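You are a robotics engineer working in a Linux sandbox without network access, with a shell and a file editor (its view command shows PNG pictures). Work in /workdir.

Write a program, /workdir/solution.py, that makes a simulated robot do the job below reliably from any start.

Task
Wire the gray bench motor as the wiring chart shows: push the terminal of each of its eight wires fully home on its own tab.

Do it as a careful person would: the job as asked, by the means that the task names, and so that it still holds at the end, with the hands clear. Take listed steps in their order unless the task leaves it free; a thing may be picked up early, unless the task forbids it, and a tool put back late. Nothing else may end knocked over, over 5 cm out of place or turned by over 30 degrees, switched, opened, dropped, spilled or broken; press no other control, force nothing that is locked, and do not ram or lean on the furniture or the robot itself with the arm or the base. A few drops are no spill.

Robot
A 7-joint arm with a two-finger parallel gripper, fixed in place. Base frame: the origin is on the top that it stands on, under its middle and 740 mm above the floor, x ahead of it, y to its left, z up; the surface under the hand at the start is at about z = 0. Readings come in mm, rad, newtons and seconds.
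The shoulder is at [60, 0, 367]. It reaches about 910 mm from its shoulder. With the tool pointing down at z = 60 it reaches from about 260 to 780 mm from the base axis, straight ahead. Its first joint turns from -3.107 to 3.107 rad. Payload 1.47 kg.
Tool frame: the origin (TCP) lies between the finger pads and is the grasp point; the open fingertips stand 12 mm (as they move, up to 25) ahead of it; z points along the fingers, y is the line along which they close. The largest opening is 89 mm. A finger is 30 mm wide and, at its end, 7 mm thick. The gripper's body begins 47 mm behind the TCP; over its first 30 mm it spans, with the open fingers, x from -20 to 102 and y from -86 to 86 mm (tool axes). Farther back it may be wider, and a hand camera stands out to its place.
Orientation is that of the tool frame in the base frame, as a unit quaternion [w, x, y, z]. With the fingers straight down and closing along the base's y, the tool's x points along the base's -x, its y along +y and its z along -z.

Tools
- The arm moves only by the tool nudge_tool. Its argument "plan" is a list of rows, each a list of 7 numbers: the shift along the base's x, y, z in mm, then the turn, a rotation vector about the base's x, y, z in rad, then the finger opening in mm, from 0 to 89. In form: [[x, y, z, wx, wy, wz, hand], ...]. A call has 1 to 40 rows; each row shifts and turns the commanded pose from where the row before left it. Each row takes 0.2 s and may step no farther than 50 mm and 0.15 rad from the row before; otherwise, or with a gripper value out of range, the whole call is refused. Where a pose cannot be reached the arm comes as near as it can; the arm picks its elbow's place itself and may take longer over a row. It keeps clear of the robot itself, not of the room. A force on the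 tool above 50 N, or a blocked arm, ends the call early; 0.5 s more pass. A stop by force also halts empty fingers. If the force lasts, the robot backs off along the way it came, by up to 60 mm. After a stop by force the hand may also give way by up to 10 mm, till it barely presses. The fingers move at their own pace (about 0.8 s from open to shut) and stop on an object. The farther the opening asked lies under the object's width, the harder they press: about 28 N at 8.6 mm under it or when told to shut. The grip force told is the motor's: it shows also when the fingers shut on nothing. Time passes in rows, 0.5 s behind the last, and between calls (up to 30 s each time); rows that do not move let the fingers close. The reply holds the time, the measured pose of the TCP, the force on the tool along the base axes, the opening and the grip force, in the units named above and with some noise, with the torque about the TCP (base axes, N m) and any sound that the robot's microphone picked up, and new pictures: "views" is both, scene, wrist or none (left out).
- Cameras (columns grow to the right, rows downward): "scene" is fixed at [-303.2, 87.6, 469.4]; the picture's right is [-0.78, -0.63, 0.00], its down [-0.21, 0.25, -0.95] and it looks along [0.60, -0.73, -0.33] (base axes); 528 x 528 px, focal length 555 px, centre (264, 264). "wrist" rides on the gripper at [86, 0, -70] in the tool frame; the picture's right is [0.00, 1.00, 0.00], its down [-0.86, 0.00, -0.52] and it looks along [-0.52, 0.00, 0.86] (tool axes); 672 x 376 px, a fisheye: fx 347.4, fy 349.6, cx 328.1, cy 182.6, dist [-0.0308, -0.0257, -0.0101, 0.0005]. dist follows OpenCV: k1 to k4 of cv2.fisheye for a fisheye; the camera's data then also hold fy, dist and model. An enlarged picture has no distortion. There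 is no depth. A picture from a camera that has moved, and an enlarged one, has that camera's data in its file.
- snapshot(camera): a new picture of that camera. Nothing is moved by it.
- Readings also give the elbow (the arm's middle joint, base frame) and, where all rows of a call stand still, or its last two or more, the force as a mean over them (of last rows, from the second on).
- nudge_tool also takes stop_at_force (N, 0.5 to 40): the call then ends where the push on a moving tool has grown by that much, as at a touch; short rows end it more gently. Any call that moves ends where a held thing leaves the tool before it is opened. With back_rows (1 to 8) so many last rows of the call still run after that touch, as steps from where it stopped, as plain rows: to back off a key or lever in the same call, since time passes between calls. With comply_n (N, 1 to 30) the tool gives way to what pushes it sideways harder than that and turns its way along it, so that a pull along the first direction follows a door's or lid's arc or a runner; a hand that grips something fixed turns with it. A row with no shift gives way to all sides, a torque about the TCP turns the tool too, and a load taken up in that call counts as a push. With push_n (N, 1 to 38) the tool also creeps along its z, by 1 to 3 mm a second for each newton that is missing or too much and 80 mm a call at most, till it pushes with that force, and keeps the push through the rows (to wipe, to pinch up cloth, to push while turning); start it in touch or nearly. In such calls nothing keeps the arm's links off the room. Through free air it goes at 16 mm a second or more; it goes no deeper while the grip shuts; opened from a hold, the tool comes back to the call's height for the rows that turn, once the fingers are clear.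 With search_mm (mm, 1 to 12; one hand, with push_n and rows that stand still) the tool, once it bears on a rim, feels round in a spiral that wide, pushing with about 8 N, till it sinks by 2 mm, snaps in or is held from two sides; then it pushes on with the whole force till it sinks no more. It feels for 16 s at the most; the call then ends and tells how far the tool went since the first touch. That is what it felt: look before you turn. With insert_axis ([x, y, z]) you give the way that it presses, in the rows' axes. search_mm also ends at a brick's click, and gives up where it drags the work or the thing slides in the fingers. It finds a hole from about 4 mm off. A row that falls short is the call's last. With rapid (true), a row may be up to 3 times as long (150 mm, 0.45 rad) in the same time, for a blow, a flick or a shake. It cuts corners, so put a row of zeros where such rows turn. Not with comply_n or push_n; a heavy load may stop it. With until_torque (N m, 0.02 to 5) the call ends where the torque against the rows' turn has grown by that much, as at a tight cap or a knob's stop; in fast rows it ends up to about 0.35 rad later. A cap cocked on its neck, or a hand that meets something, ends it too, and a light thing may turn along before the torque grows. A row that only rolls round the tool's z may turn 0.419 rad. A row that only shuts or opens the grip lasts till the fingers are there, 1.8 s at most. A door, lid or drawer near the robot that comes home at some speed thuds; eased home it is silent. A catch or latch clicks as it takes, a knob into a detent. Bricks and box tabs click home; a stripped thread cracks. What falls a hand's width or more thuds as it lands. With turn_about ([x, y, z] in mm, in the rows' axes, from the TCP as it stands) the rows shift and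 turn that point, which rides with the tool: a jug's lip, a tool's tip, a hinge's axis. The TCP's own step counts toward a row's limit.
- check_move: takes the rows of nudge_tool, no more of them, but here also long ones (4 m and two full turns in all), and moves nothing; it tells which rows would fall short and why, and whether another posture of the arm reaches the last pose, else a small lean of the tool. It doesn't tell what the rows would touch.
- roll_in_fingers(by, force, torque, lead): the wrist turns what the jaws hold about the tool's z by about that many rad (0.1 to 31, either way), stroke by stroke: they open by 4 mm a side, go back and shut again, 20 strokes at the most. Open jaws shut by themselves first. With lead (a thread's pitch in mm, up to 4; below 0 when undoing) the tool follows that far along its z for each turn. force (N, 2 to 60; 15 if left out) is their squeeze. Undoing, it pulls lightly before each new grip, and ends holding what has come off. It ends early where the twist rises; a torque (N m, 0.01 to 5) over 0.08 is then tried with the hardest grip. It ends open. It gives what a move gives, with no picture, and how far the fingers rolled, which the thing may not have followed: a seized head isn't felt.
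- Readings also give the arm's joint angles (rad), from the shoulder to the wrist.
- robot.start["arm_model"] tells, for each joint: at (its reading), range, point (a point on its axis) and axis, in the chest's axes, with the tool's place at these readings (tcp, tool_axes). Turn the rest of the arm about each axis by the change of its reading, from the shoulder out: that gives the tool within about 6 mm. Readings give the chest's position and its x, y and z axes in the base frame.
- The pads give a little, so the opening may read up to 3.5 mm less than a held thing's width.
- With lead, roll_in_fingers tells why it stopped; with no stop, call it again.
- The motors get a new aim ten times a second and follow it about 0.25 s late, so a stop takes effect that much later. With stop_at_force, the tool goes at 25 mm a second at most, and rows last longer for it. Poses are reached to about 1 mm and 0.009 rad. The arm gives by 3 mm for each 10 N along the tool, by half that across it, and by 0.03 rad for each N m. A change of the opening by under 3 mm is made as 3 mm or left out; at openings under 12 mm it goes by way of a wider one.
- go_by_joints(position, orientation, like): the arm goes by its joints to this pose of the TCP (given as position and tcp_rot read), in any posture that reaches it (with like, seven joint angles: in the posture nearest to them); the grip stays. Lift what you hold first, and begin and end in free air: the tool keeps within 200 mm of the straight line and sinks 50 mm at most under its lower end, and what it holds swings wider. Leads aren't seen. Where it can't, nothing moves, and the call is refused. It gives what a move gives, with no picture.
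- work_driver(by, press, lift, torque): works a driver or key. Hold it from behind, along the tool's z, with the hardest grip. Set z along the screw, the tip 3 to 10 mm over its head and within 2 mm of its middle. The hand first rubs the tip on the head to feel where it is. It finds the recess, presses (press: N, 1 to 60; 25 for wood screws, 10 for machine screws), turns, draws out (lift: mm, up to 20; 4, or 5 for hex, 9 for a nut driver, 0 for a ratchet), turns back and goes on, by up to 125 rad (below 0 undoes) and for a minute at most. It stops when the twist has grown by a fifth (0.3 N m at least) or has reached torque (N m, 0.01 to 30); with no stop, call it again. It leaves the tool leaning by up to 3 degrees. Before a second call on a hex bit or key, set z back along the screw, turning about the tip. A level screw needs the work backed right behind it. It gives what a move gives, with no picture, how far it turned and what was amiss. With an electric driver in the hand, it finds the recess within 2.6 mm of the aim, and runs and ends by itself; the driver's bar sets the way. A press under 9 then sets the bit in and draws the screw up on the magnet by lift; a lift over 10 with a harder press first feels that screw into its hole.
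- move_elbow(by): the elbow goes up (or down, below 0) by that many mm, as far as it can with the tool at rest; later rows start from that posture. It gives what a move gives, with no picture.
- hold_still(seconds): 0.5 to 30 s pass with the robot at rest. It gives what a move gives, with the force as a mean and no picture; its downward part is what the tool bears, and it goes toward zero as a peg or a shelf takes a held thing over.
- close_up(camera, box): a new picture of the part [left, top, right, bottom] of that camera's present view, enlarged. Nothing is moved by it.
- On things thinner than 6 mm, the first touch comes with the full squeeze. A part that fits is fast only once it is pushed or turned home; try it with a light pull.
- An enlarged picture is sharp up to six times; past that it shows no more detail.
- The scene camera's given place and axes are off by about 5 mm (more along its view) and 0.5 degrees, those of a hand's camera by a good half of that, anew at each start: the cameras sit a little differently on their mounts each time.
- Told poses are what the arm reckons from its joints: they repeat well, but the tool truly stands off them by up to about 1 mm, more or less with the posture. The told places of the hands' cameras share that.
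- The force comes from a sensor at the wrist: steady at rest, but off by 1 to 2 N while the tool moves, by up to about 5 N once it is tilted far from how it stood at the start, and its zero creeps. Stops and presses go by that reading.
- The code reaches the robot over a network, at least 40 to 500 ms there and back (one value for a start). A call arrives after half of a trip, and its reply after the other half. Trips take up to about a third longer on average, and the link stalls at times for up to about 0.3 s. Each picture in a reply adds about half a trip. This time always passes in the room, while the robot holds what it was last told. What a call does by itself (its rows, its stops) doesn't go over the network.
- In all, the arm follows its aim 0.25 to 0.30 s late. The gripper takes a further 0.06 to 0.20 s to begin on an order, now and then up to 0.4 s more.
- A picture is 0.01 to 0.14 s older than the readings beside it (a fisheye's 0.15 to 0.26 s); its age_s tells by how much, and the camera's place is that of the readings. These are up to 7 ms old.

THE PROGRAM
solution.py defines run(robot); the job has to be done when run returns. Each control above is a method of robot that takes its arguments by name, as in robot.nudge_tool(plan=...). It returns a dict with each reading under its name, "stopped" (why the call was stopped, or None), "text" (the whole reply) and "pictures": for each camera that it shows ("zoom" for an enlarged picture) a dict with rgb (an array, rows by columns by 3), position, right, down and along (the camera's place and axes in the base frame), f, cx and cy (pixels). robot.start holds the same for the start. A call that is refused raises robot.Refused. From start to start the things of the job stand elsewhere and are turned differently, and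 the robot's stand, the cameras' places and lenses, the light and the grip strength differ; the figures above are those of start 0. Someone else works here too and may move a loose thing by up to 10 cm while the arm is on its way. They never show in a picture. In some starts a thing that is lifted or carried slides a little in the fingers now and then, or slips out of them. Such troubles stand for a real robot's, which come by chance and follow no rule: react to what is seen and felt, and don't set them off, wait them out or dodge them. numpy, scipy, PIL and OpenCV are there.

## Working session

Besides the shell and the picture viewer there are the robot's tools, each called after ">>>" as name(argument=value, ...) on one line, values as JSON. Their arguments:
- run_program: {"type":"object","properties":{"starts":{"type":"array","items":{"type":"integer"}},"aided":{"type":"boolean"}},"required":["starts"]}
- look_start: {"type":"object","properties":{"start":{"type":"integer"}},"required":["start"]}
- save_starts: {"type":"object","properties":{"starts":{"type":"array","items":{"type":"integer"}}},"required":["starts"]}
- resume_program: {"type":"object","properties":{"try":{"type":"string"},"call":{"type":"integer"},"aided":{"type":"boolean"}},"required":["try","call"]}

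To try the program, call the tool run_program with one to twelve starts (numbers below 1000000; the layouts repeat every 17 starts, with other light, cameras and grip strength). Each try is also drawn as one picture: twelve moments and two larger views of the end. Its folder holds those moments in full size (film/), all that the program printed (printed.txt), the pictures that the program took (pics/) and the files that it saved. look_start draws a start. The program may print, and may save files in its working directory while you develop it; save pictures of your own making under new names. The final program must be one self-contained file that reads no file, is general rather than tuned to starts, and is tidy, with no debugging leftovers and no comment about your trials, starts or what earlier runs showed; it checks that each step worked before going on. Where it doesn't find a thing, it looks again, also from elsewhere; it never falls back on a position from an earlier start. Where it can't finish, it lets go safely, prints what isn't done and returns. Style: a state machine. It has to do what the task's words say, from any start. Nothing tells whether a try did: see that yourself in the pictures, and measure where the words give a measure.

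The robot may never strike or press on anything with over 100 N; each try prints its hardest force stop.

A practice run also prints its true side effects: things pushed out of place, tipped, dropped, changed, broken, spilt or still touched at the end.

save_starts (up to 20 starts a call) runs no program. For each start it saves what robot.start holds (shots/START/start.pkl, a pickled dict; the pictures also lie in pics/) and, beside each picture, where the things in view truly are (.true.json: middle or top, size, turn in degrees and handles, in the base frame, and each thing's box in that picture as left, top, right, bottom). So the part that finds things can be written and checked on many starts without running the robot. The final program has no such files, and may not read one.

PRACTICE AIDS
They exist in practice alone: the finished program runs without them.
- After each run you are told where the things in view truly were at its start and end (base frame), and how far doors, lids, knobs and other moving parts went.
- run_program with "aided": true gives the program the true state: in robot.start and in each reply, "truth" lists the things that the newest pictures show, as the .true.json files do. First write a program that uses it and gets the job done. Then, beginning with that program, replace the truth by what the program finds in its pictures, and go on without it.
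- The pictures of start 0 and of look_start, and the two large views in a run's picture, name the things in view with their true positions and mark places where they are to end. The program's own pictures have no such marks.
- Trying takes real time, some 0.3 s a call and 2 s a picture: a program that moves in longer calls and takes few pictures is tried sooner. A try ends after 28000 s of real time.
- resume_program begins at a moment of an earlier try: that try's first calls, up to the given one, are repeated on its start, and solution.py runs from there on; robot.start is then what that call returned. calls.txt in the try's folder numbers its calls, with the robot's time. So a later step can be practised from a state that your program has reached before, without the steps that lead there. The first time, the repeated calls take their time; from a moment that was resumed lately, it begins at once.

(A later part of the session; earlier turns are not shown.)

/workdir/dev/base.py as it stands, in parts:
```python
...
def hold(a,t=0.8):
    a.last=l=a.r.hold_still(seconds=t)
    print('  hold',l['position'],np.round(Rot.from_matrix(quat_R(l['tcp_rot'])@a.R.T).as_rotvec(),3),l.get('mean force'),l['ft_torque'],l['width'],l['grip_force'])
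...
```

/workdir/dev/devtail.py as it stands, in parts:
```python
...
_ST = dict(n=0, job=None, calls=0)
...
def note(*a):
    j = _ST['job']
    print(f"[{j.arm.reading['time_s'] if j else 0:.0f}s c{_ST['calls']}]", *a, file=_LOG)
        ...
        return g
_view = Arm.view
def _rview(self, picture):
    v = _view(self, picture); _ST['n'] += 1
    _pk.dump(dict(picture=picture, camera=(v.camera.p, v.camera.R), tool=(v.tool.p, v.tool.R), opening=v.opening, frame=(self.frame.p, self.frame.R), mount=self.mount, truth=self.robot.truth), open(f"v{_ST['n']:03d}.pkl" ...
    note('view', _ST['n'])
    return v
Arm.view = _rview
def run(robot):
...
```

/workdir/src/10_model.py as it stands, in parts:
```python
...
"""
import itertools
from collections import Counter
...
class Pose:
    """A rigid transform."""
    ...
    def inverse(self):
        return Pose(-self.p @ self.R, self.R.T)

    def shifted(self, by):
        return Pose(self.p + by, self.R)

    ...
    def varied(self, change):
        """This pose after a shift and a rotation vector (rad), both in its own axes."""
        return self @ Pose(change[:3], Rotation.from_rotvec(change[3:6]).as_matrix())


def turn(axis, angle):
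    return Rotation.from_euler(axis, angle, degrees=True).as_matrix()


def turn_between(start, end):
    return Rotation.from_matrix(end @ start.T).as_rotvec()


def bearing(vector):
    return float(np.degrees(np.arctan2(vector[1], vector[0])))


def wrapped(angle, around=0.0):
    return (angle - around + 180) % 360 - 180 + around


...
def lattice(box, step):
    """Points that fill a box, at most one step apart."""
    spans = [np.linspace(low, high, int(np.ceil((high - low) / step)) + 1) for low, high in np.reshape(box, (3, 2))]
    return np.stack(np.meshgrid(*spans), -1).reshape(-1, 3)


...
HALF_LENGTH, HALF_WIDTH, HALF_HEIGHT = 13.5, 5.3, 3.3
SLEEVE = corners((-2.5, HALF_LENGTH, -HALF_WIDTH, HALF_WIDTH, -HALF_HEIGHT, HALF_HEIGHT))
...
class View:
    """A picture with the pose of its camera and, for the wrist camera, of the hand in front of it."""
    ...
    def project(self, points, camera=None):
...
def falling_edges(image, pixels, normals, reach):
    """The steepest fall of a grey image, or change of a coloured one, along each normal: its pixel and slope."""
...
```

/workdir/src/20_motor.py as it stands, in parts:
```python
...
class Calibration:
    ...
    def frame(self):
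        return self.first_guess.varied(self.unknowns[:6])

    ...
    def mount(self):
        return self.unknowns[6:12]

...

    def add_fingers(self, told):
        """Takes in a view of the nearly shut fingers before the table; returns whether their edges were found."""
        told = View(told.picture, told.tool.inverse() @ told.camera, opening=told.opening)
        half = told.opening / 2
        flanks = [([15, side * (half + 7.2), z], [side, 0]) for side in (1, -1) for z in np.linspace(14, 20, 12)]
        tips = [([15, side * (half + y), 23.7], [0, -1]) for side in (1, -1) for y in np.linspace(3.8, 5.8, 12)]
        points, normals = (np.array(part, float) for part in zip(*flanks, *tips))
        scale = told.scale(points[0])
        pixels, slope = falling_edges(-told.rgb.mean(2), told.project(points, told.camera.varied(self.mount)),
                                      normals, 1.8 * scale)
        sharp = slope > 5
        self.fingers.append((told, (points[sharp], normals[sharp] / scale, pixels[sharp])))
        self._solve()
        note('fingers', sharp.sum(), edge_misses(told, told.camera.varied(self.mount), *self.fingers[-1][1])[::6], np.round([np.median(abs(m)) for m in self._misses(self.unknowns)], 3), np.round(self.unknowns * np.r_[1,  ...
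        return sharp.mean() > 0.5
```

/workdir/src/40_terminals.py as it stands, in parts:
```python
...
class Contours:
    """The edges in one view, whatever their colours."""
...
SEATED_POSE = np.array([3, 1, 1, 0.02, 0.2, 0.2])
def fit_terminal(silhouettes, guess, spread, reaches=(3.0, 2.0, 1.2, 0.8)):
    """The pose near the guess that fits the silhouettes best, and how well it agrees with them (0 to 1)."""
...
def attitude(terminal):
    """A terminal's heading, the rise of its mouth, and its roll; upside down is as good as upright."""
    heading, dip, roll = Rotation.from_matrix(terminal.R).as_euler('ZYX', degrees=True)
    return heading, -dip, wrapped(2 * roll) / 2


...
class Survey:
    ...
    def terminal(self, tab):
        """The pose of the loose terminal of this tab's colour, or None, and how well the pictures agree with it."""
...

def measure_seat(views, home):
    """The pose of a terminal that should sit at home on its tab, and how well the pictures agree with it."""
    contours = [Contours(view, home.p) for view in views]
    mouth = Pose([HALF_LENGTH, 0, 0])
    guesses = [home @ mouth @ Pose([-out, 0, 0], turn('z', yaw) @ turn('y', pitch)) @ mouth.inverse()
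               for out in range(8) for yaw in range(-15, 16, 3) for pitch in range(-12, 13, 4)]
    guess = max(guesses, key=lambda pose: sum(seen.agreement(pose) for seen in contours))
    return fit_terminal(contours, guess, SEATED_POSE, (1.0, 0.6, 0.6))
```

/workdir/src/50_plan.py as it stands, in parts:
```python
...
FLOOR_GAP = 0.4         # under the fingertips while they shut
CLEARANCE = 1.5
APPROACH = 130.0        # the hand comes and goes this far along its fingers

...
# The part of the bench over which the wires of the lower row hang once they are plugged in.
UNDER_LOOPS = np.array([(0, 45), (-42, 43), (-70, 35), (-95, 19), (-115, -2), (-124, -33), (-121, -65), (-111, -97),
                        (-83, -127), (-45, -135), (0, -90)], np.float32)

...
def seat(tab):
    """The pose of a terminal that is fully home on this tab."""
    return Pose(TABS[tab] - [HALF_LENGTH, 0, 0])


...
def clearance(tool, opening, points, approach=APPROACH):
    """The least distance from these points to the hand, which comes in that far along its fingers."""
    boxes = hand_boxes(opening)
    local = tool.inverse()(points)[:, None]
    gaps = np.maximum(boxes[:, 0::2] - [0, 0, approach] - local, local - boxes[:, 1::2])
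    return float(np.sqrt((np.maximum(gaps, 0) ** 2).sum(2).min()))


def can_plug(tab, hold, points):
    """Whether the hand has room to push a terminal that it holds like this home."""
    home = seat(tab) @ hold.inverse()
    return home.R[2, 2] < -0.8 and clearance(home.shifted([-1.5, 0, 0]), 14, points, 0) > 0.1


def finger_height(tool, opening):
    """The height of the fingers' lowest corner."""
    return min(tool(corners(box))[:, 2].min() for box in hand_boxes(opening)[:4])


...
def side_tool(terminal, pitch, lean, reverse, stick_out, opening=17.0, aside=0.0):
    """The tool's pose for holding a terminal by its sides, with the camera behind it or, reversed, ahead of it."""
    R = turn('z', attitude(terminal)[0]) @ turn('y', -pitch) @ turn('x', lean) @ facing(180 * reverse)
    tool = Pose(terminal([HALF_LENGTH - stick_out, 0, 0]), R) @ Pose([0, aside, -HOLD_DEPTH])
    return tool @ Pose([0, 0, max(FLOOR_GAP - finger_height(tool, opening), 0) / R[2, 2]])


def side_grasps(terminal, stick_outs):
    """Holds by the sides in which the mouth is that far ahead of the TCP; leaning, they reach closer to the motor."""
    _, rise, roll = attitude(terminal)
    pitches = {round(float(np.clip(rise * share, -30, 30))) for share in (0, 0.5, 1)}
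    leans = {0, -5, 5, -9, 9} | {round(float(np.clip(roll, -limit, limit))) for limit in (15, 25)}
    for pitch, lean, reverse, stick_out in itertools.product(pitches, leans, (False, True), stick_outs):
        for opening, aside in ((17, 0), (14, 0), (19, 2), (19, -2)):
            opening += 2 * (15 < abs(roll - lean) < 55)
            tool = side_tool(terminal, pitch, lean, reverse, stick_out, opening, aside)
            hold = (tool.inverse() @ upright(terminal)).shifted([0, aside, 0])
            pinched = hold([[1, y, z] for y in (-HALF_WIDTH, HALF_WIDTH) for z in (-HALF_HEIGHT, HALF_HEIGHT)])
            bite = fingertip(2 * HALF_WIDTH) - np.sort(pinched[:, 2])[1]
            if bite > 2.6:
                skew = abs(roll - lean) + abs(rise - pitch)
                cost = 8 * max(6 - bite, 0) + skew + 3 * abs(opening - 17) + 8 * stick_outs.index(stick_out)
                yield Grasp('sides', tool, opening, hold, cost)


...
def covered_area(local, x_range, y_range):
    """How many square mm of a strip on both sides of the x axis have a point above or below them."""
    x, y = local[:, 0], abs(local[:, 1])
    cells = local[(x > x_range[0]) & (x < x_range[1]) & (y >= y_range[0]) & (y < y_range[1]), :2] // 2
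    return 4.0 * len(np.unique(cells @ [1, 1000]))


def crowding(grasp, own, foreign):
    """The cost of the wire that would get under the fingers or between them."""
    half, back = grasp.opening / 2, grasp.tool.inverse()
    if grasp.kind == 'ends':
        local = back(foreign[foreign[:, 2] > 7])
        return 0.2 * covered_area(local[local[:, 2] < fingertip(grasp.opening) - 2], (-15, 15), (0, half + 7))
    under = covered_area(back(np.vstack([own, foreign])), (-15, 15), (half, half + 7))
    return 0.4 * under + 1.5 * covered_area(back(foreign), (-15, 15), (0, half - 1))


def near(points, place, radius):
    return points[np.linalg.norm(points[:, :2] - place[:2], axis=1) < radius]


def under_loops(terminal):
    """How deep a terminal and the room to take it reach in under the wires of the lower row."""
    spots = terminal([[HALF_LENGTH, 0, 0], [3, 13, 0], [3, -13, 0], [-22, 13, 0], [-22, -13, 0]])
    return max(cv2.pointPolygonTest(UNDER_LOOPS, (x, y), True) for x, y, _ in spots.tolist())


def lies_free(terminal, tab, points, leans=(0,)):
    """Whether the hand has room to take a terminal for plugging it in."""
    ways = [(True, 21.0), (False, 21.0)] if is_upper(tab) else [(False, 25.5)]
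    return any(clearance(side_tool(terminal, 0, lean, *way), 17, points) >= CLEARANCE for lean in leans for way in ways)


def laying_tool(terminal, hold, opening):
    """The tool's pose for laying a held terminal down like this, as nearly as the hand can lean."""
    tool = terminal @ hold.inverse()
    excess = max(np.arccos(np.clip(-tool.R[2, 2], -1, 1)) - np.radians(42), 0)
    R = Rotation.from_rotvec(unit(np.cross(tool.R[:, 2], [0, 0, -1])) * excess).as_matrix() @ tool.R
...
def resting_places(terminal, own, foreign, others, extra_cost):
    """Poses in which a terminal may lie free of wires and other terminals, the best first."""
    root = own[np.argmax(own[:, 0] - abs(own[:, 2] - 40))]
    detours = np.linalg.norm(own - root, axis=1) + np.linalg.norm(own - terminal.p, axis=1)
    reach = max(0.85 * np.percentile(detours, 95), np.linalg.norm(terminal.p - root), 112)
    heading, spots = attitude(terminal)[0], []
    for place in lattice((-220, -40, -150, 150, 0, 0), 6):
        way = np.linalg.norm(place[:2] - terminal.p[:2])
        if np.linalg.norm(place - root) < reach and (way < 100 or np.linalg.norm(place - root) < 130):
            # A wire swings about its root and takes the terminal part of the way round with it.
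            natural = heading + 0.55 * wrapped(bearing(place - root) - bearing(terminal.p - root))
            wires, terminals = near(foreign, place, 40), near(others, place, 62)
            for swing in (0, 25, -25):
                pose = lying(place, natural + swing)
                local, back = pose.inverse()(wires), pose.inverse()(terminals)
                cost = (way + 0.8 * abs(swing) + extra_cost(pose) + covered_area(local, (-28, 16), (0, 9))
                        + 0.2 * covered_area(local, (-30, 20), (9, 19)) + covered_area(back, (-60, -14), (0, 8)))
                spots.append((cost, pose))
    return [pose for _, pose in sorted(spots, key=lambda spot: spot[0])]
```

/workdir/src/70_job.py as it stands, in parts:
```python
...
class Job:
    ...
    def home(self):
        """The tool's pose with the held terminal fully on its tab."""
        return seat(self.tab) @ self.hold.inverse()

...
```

```bash
cd /workdir; python - <<'E'
s=open('src/40_terminals.py').read()
i=s.index('def measure_seat')
s=s[:i]+'''def measure_seat(views, home):
    """The pose of a terminal that should sit at home on its tab, or None if it is not there."""
    contours = [Contours(view, home.p) for view in views]
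    mouth, best, best_agreement = Pose([HALF_LENGTH, 0, 0]), None, 0.42
    for out, yaw, pitch in itertools.product((0, 2.5, 5), (0, -9, 9), (0, -9, 9)):
        guess = home @ mouth @ Pose([-out, 0, 0], turn('z', yaw) @ turn('y', pitch)) @ mouth.inverse()
        pose, agreement = fit_terminal(contours, guess, SEATED_POSE, (1.5, 1.0, 0.6))
        if agreement > best_agreement + 0.03:
            best, best_agreement = pose, agreement
        if best_agreement > 0.7:
            break
    note('seat', home.p, best and (best.p - home.p, np.round(attitude(best), 1)), round(best_agreement, 2))  #DEV
    return best


'''
open('src/40_terminals.py','w').write(s)

s=open('src/20_motor.py').read()
s=s.replace('''    def add_fingers(self, told):
        """Takes in a view of the nearly shut fingers before the table; returns whether their edges were found."""
        told = View(told.picture, told.tool.inverse() @ told.camera, opening=told.opening)
''','''    def add_fingers(self, views):
        """Takes in views of the nearly shut fingers before several backgrounds; returns whether they were found."""
        told = View(views[-1].picture, views[-1].tool.inverse() @ views[-1].camera,
                    opening=np.mean([view.opening for view in views]))
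        brightest = np.max([view.rgb.mean(2) for view in views], axis=0)
''').replace('''falling_edges(-told.rgb.mean(2), told.project(points, told.camera.varied(self.mount)),
                                      normals, 1.8 * scale)''','''falling_edges(-brightest, told.project(points, told.camera.varied(self.mount)),
                                      normals, 2.0 * scale)''')
open('src/20_motor.py','w').write(s)

s=open('src/50_plan.py').read()
s=s.replace("CLEARANCE = 1.5\n","CLEARANCE = 2.0\n")
s=s.replace("(-115, -2), (-124, -33), (-121, -65), (-111, -97),\n                        (-83, -127)","(-118, -2), (-129, -33), (-129, -65), (-117, -97),\n                        (-86, -128)")
a=s.index('def can_plug'); b=s.index('def finger_height')
s=s[:a]+'''def plugging_tool(tab, hold, points):
    """The tool's pose with a terminal that it holds like this fully home, or None if the hand has no room there.

    To gain room the hand may lean a little, since the terminal then swivels between the pads.
    """
    pivot, options = Pose([HALF_LENGTH - 5, 0, 0]), []
    for pitch in (0, -2, -4, -6, -9, -12, 3, 6, 9, 12):
        tool = seat(tab) @ pivot @ Pose(R=turn('y', pitch)) @ pivot.inverse() @ hold.inverse()
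        room = clearance(tool, 14, points, 0)
        if room > 1 and tool.R[2, 2] < -0.75:
            options.append((abs(pitch) + 2.5 * max(3.5 - room, 0), tool))
    return min(options, key=lambda option: option[0])[1] if options else None


'''+s[b:]
a=s.index('def crowding'); b=s.index('def near')
s=s[:a]+'''def crowding(grasp, own, foreign):
    """The cost of the wire that would get under the fingers or between them, or has to be swept aside."""
    half, back = grasp.opening / 2, grasp.tool.inverse()
    hanging, low = back(foreign[foreign[:, 2] > HANGING]), back(foreign[foreign[:, 2] <= HANGING])
    cost = 0.1 * covered_area(hanging, (-15, 15), (0, 16))
    if grasp.kind == 'sides':
        cost += 0.4 * covered_area(np.vstack([back(own), low]), (-15, 15), (half, half + 7))
        cost += 1.5 * covered_area(low, (-15, 15), (0, half - 1))
    return cost


def sweep(grasp, terminal, loops, points):
    """Where the shut fingers start and end to push hanging wires off a terminal, or None if none hang over it.

    They only ever push toward the motor, which puts no pull on the terminals that are plugged in.
    """
    hanging = grasp.tool.inverse()(loops[loops[:, 2] > HANGING])
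    if covered_area(hanging, (-17, 17), (0, grasp.opening / 2 + 8)) < 20:
        return None
    rise = terminal(SLEEVE)[:, 2].max() + 1.2 - finger_height(grasp.tool, 2 * HALF_WIDTH)
    end, options = grasp.tool @ Pose([0, 0, rise / grasp.tool.R[2, 2]]), []
    for shift in lattice((-36, 0, -36, 36, 0, 0), 6):
        start = end.shifted(shift)
        if clearance(start, SHUT, points[points[:, 2] > 2 * HALF_HEIGHT + 1]) > CLEARANCE:
            under = covered_area(hanging - shift @ end.R, (-18, 18), (0, 11))
            options.append((under + np.hypot(0.5 * shift[0], shift[1]), start))
    return (min(options, key=lambda option: option[0])[1], end) if options else None


'''+s[b:]
s=s.replace("APPROACH = 130.0 ","HANGING = 7.5           # a wire above this height passes over a terminal that lies flat\nSHUT = 1.5\nAPPROACH = 130.0 ")
s=s.replace("leans = {0, -5, 5, -9, 9} |","leans = {0, -4, 4, -7, 7} |")
s=s.replace("clearance(side_tool(terminal, 0, lean, *way), 17, points) >= CLEARANCE","clearance(side_tool(terminal, 0, lean, *way), 17, points) > CLEARANCE")
s=s.replace("""    root = own[np.argmax""","""    own = np.vstack([own, terminal.p])
    root = own[np.argmax""")
open('src/50_plan.py','w').write(s)
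E
cat > src/60_arm.py <<'E'
# ---------------------------------------------------------------- the arm

SHOULDER = np.array([60.0, 0.0, 367.0])


class Blocked(Exception):
    """A move through free air did not arrive."""


class Arm:
    """The robot's controls and readings in a frame of choice."""

    def __init__(self, robot):
        self.robot, self.reading = robot, robot.start
        self.frame, self.mount = Pose(), np.zeros(6)
        self.opening = 89.0
        self.lens = robot.snapshot(camera='wrist')['pictures']['wrist']
        self.eye = self.pose.inverse() @ self.told_camera(self.lens)
        self.eye_readings = [self.eye.p]

    # -- readings

    @staticmethod
    def told_camera(picture):
        return Pose(picture['position'], Rotation.from_matrix(
            np.stack([picture['right'], picture['down'], picture['along']], 1)).as_matrix())

    @property
    def pose(self):
        told = Pose(self.reading['position'], Rotation.from_quat(np.roll(self.reading['tcp_rot'], -1)).as_matrix())
        return self.frame.inverse() @ told

    @property
    def force(self):
        return np.asarray(self.reading.get('mean force', self.reading['ft_force'])) @ self.frame.R

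    @property
    def width(self):
        return self.reading['width']

    def is_at(self, target):
        return (np.linalg.norm(self.pose.p - target.p) < 4
                and np.linalg.norm(turn_between(self.pose.R, target.R)) < 0.06)

    def twist(self, pose):
        """About the angle that the last joint has with the tool at this pose."""
        placed = self.frame @ pose
        return wrapped(180 + bearing(placed.p - SHOULDER) - bearing(-placed.R[:, 0]))

    # -- moves

    def path(self, targets, pace, turn_pace=0.13):
        """Poses from the present one along straight lines through the targets, at most these paces (mm, rad) apart."""
        poses = [self.pose]
        for target in targets:
            start = poses[-1]
            swing = wrapped(bearing(target.R[:, 0]) - bearing(start.R[:, 0]), self.twist(start) - self.twist(target))
            lean = turn_between(start.R, turn('z', -swing) @ target.R)
            angle = abs(np.radians(swing)) + np.linalg.norm(lean)
            count = int(max(np.linalg.norm(target.p - start.p) / pace, angle / turn_pace)) + 1
            poses += [Pose(start.p + (target.p - start.p) * share,
                           turn('z', swing * share) @ Rotation.from_rotvec(lean * share).as_matrix() @ start.R)
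                      for share in np.arange(1, count + 1) / count]
        return poses

    def rows(self, poses):
        return [np.r_[self.frame.R @ (b.p - a.p), self.frame.R @ turn_between(a.R, b.R), self.opening].tolist()
                for a, b in zip(poses, poses[1:])]

    def reaches(self, *targets):
        """Whether the joints would let the tool go through these poses."""
        reply = self.robot.check_move(plan=self.rows(self.path(targets, 150, 0.6)))
        if 'would fall short' in reply: note('unreachable', targets[-1].p, reply['text'][:170])  #DEV
        return 'would fall short' not in reply

    def follow(self, poses, **options):
        """Steps the commanded pose as from the first pose through the others; returns why it stopped."""
        rows = self.rows(poses)
        for first in range(0, len(rows), 40):
            self.reading = self.robot.nudge_tool(plan=rows[first:first + 40], **options)
            if self.reading['stopped'] or 'out of reach' in self.reading['text']:
                break
        return self.reading['stopped']

    def move(self, *targets, opening=None, careful=False):
        """Goes through free air; a careful move is slow, and ends where the hand meets something or is held back."""
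        self.opening = self.opening if opening is None else float(opening)
        pace, options = (5.0, {'stop_at_force': 6}) if careful else (30.0, {})
        for _ in range(3):
            stopped = self.follow(self.path(targets, pace), **options)
            if stopped:
                raise Blocked(stopped)
            if self.is_at(targets[-1]):
                return
            self.rest()
            note('short', self.pose.p, targets[-1].p)  #DEV
            nearest = int(np.argmin([np.linalg.norm(target.p - self.pose.p) for target in targets]))
            targets = targets[nearest:]
        raise Blocked('the arm fell short of its aim')

    def feel(self, target, force, pace=4.0):
        """Goes slowly toward the target; returns whether it met something on the way."""
        return bool(self.follow(self.path([target], pace), stop_at_force=force))

    def nudge(self, shift, pace=2.0, rotation=(0, 0, 0)):
        """Shifts and turns (rad) the commanded pose, also while the tool bears on something."""
        count = int(max(np.linalg.norm(shift) / pace, np.linalg.norm(rotation) / 0.1)) + 1
        return self.follow([Pose().varied(np.r_[shift, rotation] * k / count) for k in range(count + 1)])

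    def grip(self, opening):
        self.opening = min(opening, 89.0)
        self.nudge((0, 0, 0))

    def rest(self):
        self.reading = self.robot.hold_still(seconds=0.5)

    def raise_elbow(self):
        """Undoes the sideways drift of the elbow, which uses up the range of the joints. Needs free air."""
        joints = self.reading['joint angles']
        if abs(joints[2]) > 0.45:
            placed = self.frame @ self.pose
            like = [np.radians(bearing(placed.p - SHOULDER)), joints[1], 0, joints[3], 0, joints[5],
                    np.radians(self.twist(self.pose))]
            with contextlib.suppress(self.robot.Refused):
                self.reading = self.robot.go_by_joints(position=placed.p.tolist(), like=np.array(like).tolist(),
                                                       orientation=list(self.reading['tcp_rot']))
            note('elbow', joints, self.reading['joint angles'], self.pose.p)  #DEV

    # -- pictures

    def view(self, picture):
        camera = self.frame.inverse() @ self.told_camera(picture).varied(self.mount)
        return View(picture, camera, self.pose, self.width)

    def as_told(self, view):
        """The view in the base frame, without the correction of the camera's mount."""
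        camera = self.frame @ view.camera @ Pose().varied(self.mount).inverse()
        return View(view.picture, camera, self.frame @ view.tool, view.opening)

    def look(self, points):
        """An enlarged wrist picture that holds these points, taken with the arm at rest."""
        self.rest()
        return self.zoom(self.pose.inverse()(points))

    def zoom(self, points):
        """An enlarged wrist picture that holds these points of the tool frame."""
        whole = View(self.lens, self.eye.varied(self.mount))
        pixels, size = whole.project(points), np.array([whole.width, whole.height])
        half = np.clip(np.ptp(pixels, axis=0).max() / 2, 45, 200)
        middle = np.clip((pixels.min(0) + pixels.max(0)) / 2, [half, 30], size - [half, 30])
        reach = np.minimum(half, np.minimum(middle, size - middle))
        box = [int(value) for value in (*(middle - reach), *(middle + reach))]
        picture = self.robot.close_up(camera='wrist', box=box)['pictures']['zoom']
        # The places of camera and tool are each told with noise of their own, though the two are one body.
        camera, tool = self.frame.inverse() @ self.told_camera(picture), self.pose
        self.eye_readings.append(tool.inverse()(camera.p))
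        gap = camera.p - tool(np.mean(self.eye_readings, axis=0))
        return View(picture, camera.shifted(-gap / 2).varied(self.mount), tool.shifted(gap / 2), self.width)

    def look_from(self, pose, points, opening=89.0):
        """Looks from this pose or, where it is out of reach, from nearer to the shoulder."""
        inward = self.frame.inverse()(SHOULDER) - pose.p
        for share in (0, 0.05, 0.1, 0.2, 0.3):
            if self.reaches(pose.shifted(share * inward)):
                self.move(pose.shifted(share * inward), opening=opening)
                break
        return self.look(points)


E
python - <<'E'
s=open('/workdir/dev/devtail.py').read()
s=s.replace("""_view = Arm.view
def _rview(self, picture):
    v = _view(self, picture); _ST['n'] += 1
""","""_view = Arm.zoom
def _rview(self, points):
    v = _view(self, points); _ST['n'] += 1; picture = v.picture
""").replace("Arm.view = _rview","Arm.zoom = _rview")
open('/workdir/dev/devtail.py','w').write(s)
E
sed -i 's/^import itertools$/import contextlib\nimport itertools/' src/10_model.py
```

```text
(no output)
```

```bash
cd /workdir; wc -l src/*.py dev/*; cat src/00*.py src/10*.py
```

```text
   247 src/10_model.py
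   141 src/20_motor.py
    67 src/30_colours.py
   215 src/40_terminals.py
   199 src/50_plan.py
   169 src/60_arm.py
   369 src/70_job.py
     2 src/90_run.py
    58 dev/base.py
     5 dev/build.sh
     3 dev/cal0.npy
    27 dev/cal0.py
    36 dev/cal1.py
    33 dev/cal2.py
    21 dev/cal3.py
    23 dev/col.py
    13 dev/colstat.py
    14 dev/crop.py
    18 dev/cu.py
    43 dev/devtail.py
    24 dev/e1.py
    11 dev/e_common.py
    84 dev/exp.py
    13 dev/eye.py
    36 dev/fit0.py
    14 dev/geo.py
    35 dev/hd.py
    17 dev/hd2.py
    19 dev/hf.py
    13 dev/len.py
     3 dev/lg.sh
    33 dev/lib.py
    13 dev/mont.py
    18 dev/pl.py
     7 dev/show.py
    13 dev/sv.py
    30 dev/sv2.py
    13 dev/t1.py
    17 dev/tr.py
  2116 total
"""Wires the bench motor: every spade terminal goes onto the tab that the chart gives for its colour.

Lengths are in mm and angles in degrees unless a name says otherwise. Once the motor is found, all
places are in the motor frame: its origin is on the table under the middle of the lower row of tabs,
x points into the motor, y to the left and z up.
"""
import contextlib
import itertools
from collections import Counter
from dataclasses import dataclass
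from functools import lru_cache

import cv2
import numpy as np
from scipy import ndimage
from scipy.optimize import least_squares
from scipy.spatial import cKDTree
from scipy.spatial.transform import Rotation


# ---------------------------------------------------------------- geometry

class Pose:
    """A rigid transform."""

    def __init__(self, p=(0, 0, 0), R=None):
        self.p = np.array(p, float)
        self.R = np.eye(3) if R is None else np.array(R, float)

    def __call__(self, points):
        return np.asarray(points, float) @ self.R.T + self.p

    def __matmul__(self, other):
        return Pose(self(other.p), self.R @ other.R)

    def inverse(self):
        return Pose(-self.p @ self.R, self.R.T)

    def shifted(self, by):
        return Pose(self.p + by, self.R)

    def at_height(self, z):
        return Pose([self.p[0], self.p[1], z], self.R)

    def varied(self, change):
        """This pose after a shift and a rotation vector (rad), both in its own axes."""
        return self @ Pose(change[:3], Rotation.from_rotvec(change[3:6]).as_matrix())


def turn(axis, angle):
    return Rotation.from_euler(axis, angle, degrees=True).as_matrix()


def turn_between(start, end):
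    return Rotation.from_matrix(end @ start.T).as_rotvec()


def bearing(vector):
    return float(np.degrees(np.arctan2(vector[1], vector[0])))


def wrapped(angle, around=0.0):
    return (angle - around + 180) % 360 - 180 + around


def unit(vector):
    return vector / (np.linalg.norm(vector, axis=-1, keepdims=True) + 1e-12)


def facing(yaw, tilt=0.0):
    """Tool axes with the fingers down and the camera looking along yaw; tilt swings the tips ahead."""
    return turn('z', yaw) @ turn('y', -tilt) @ np.diag([-1.0, 1.0, -1.0])


def corners(box):
    """The corners of a box (x0, x1, y0, y1, z0, z1)."""
    return np.array(list(itertools.product(box[0:2], box[2:4], box[4:6])), float)


def lattice(box, step):
    """Points that fill a box, at most one step apart."""
    spans = [np.linspace(low, high, int(np.ceil((high - low) / step)) + 1) for low, high in np.reshape(box, (3, 2))]
    return np.stack(np.meshgrid(*spans), -1).reshape(-1, 3)


# ---------------------------------------------------------------- the shapes of motor, terminal and hand

# Feet of the tabs in the chart's order: the lower row from the left, then the upper row from the left.
TABS = np.array([[0, 45, 56], [0, 15, 56], [0, -15, 56], [0, -45, 56],
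                 [0, 58, 98], [0, 28, 98], [0, -2, 98], [0, -34, 98]], float)
TAB_NAMES = ['START', 'COM', 'RUN', 'CAP', 'LINE', 'NEUT', 'LINK', 'GND']
TAB_MIDDLES = TABS + [-2.5, 0, 0]
TAB_PLATE = corners((0, 0.05, -5.75, 5.75, -3.6, 3.6))
TAB_BLADE = np.vstack([corners((-8.1, 0, -3.05, 3.05, -0.45, 0.45)), corners((-9.55, -9.5, -2, 2, -0.25, 0.25))])
TAB_STRAP = corners((0, 0.05, 0, 30, -1.7, 1.7)) + TABS[6]
MOTOR_BOXES = [(5, 170, -105, 105, 25, 132), (25, 170, -125, 125, 0, 165), (-1, 6, -62, 72, 43, 125)]

# A terminal's frame lies at its middle, with x toward its mouth and y across its width.
HALF_LENGTH, HALF_WIDTH, HALF_HEIGHT = 13.5, 5.3, 3.3
SLEEVE = corners((-2.5, HALF_LENGTH, -HALF_WIDTH, HALF_WIDTH, -HALF_HEIGHT, HALF_HEIGHT))
BARREL = np.array([turn('x', angle) @ [x, 3.2, 0] for x in (-HALF_LENGTH, -2.5) for angle in range(0, 360, 30)])


def fingertip(opening):
    """How far the fingertips stand ahead of the TCP; they swing on links of 55 mm."""
    return float(np.sqrt(55 ** 2 - (opening / 2 - 8.5) ** 2) - 29.8)


def hand_boxes(opening):
    """The hand as boxes in the tool frame; the first two are the finger plates."""
    half, tip = opening / 2, fingertip(opening)
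    one_side = [(15, half, half + 7, tip - 37, tip),
                (7.5, half + 7, half + 14, tip - 37, tip - 5),
                (14, half + 1, half + 17, -47, tip - 35),
                (8, half + 17, half + 27, -47, tip - 39),
                (8, half + 27, half + 39, -47, tip - 48),
                (8, half + 27, 46 + 0.9 * half, -70, tip - 57)]
    boxes = [(-x, x, *sorted((side * y0, side * y1)), z0, z1)
             for x, y0, y1, z0, z1 in one_side for side in (1, -1)]
    body = [(-22, 22, -43, 43, -77, -47), (-14, 14, -51, 51, -110, -47), (-30, 30, -37, 37, -240, -77),
            (-42, 42, -22, 22, -240, -77), (-22, 22, -48, 48, -240, -110), (-55, -30, -15, 15, -120, -81)]
    camera = [(69, 103, -22, 22, -96, -61), (34, 85, -6, 6, -140, -85)]
    return np.array(boxes + body + camera)


# ---------------------------------------------------------------- cameras

class View:
    """A picture with the pose of its camera and, for the wrist camera, of the hand in front of it."""

    def __init__(self, picture, camera, tool=None, opening=None):
        self.picture, self.camera, self.tool, self.opening = picture, camera, tool, opening
        self.rgb = picture['rgb']
        self.height, self.width = self.rgb.shape[:2]

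    def project(self, points, camera=None):
        lens = self.picture
        x, y, z = np.moveaxis((camera or self.camera).inverse()(points), -1, 0)
        if lens.get('model') == 'fisheye':
            radius = np.hypot(x, y) + 1e-9
            scale = self._distorted(np.arctan2(radius, z)) / radius
        else:
            scale = 1 / np.maximum(z, 1.0)
        return np.stack([lens['cx'] + lens['f'] * x * scale,
                         lens['cy'] + lens.get('fy', lens['f']) * y * scale], -1)

    def _distorted(self, angle):
        return angle * np.polyval([*self.picture['dist'][::-1], 1], angle ** 2)

    def rays(self, pixels):
        lens = self.picture
        flat = (np.asarray(pixels, float) - [lens['cx'], lens['cy']]) / [lens['f'], lens.get('fy', lens['f'])]
        ahead = np.ones(flat.shape[:-1])
        if lens.get('model') == 'fisheye':
            radius, angles = np.linalg.norm(flat, axis=-1) + 1e-9, np.linspace(0, 1.25, 200)
            ahead = radius / np.tan(np.interp(radius, self._distorted(angles), angles))
        return unit(np.concatenate([flat, ahead[..., None]], -1)) @ self.camera.R.T

    def on_level(self, pixels, z):
        """Where the pixels' rays come down to the height z."""
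        rays = self.rays(pixels)
        return self.camera.p + rays * ((z - self.camera.p[2]) / np.minimum(rays[..., 2:], -1e-3))

    def scale(self, point):
        """Pixels for each mm at a point."""
        return self.picture['f'] / max(self.camera.inverse()(point)[2], 1.0)

    def covered(self, solids, margin=0):
        """The mask of the pixels that these convex solids cover."""
        mask = np.zeros((self.height, self.width), np.uint8)
        for solid in solids:
            pixels = np.clip(self.project(solid) - 0.5, -1e5, 1e5)
            cv2.fillConvexPoly(mask, cv2.convexHull(np.round(pixels * 8).astype(np.int32)), 1, shift=3)
        return cv2.dilate(mask, disc(margin)) > 0

    def hand(self):
        """The parts of the hand that stand in the picture."""
        return [self.tool(corners(box)) for box in hand_boxes(self.opening)[:13]]


def disc(radius):
    size = 2 * int(round(radius)) + 1
    return cv2.getStructuringElement(cv2.MORPH_ELLIPSE, (size, size))


def sample(image, pixels, outside=0.0):
    """Values of an image between its pixels, whose middles lie at half numbers."""
    return ndimage.map_coordinates(np.asarray(image, np.float32), [pixels[..., 1] - 0.5, pixels[..., 0] - 0.5],
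                                   order=1, cval=outside)


def outline(view, solids, hidden=(), gap=3.0):
    """Points on the seen outline of a union of convex solids, and the outline's normals in the picture."""
    shapes = []
    for solid in [*solids, *hidden]:
        pixels = view.project(solid)
        ring = cv2.convexHull(pixels.astype(np.float32), returnPoints=False)[:, 0]
        sides = np.roll(pixels[ring], -1, 0) - pixels[ring]
        normals = unit(sides[:, ::-1] * [1, -1])
        normals *= np.sign(((pixels[ring] - pixels.mean(0)) * normals).sum())
        shapes.append((solid[ring], np.linalg.norm(sides, axis=1), normals, (normals * pixels[ring]).sum(1)))
    points, directions, owners = [], [], []
    for index, (ring, lengths, normals, _) in enumerate(shapes[:len(solids)]):
        for start, end, length, normal in zip(ring, np.roll(ring, -1, 0), lengths, normals):
            count = min(int(length / gap), 60)
            points += [start + (end - start) * (k + 1) / (count + 1) for k in range(count)]
            directions += [normal] * count
            owners += [index] * count
    points, directions = np.reshape(points, (-1, 3)), np.reshape(directions, (-1, 2))
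    pixels = view.project(points)
    seen = ((pixels > 4) & (pixels < [view.width - 4, view.height - 4])).all(1)
    for index, (_, _, normals, offsets) in enumerate(shapes):
        margin = 1.5 if index < len(solids) else 4.0
        seen &= ((pixels @ normals.T - offsets).max(1) > margin) | (np.array(owners) == index)
    return points[seen], directions[seen]


def falling_edges(image, pixels, normals, reach):
    """The steepest fall of a grey image, or change of a coloured one, along each normal: its pixel and slope."""
    steps = np.arange(-reach - 1, reach + 1.01, 0.5)
    lines = pixels[:, None] + steps[None, :, None] * normals[:, None]
    profiles = [sample(channel, lines) for channel in cv2.split(image)]
    falls = -2 * ndimage.gaussian_filter1d(profiles, 1.5, axis=2, order=1, mode='nearest')
    fall = falls[0] if len(falls) == 1 else np.linalg.norm(falls, axis=0)
    rows, best = np.arange(len(pixels)), fall[:, 1:-1].argmax(1) + 1
    before, peak, after = fall[rows, best - 1], fall[rows, best], fall[rows, best + 1]
    fraction = np.clip((after - before) / np.maximum(2 * (2 * peak - before - after), 1e-9), -1, 1)
    return pixels + (steps[best] + 0.5 * fraction)[:, None] * normals, peak


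def edge_misses(view, camera, points, normals, pixels):
    """How far the points lie outside the edges found for them."""
    return ((view.project(points, camera) - pixels) * normals).sum(1)


def softened(misses, size):
    """Residuals for a least-squares fit in which misses far above this size count for little."""
    return misses / (1 + (misses / size) ** 2) ** 0.35


def peaks(image, radius, floor, count):
    """The pixels of the strongest local maxima."""
    rows, columns = np.nonzero((image >= cv2.dilate(image, disc(radius))) & (image > floor))
    order = np.argsort(-image[rows, columns])[:count]
    return np.stack([columns[order], rows[order]], 1) + 0.5

cat: 'src/00*.py': No such file or directory
```

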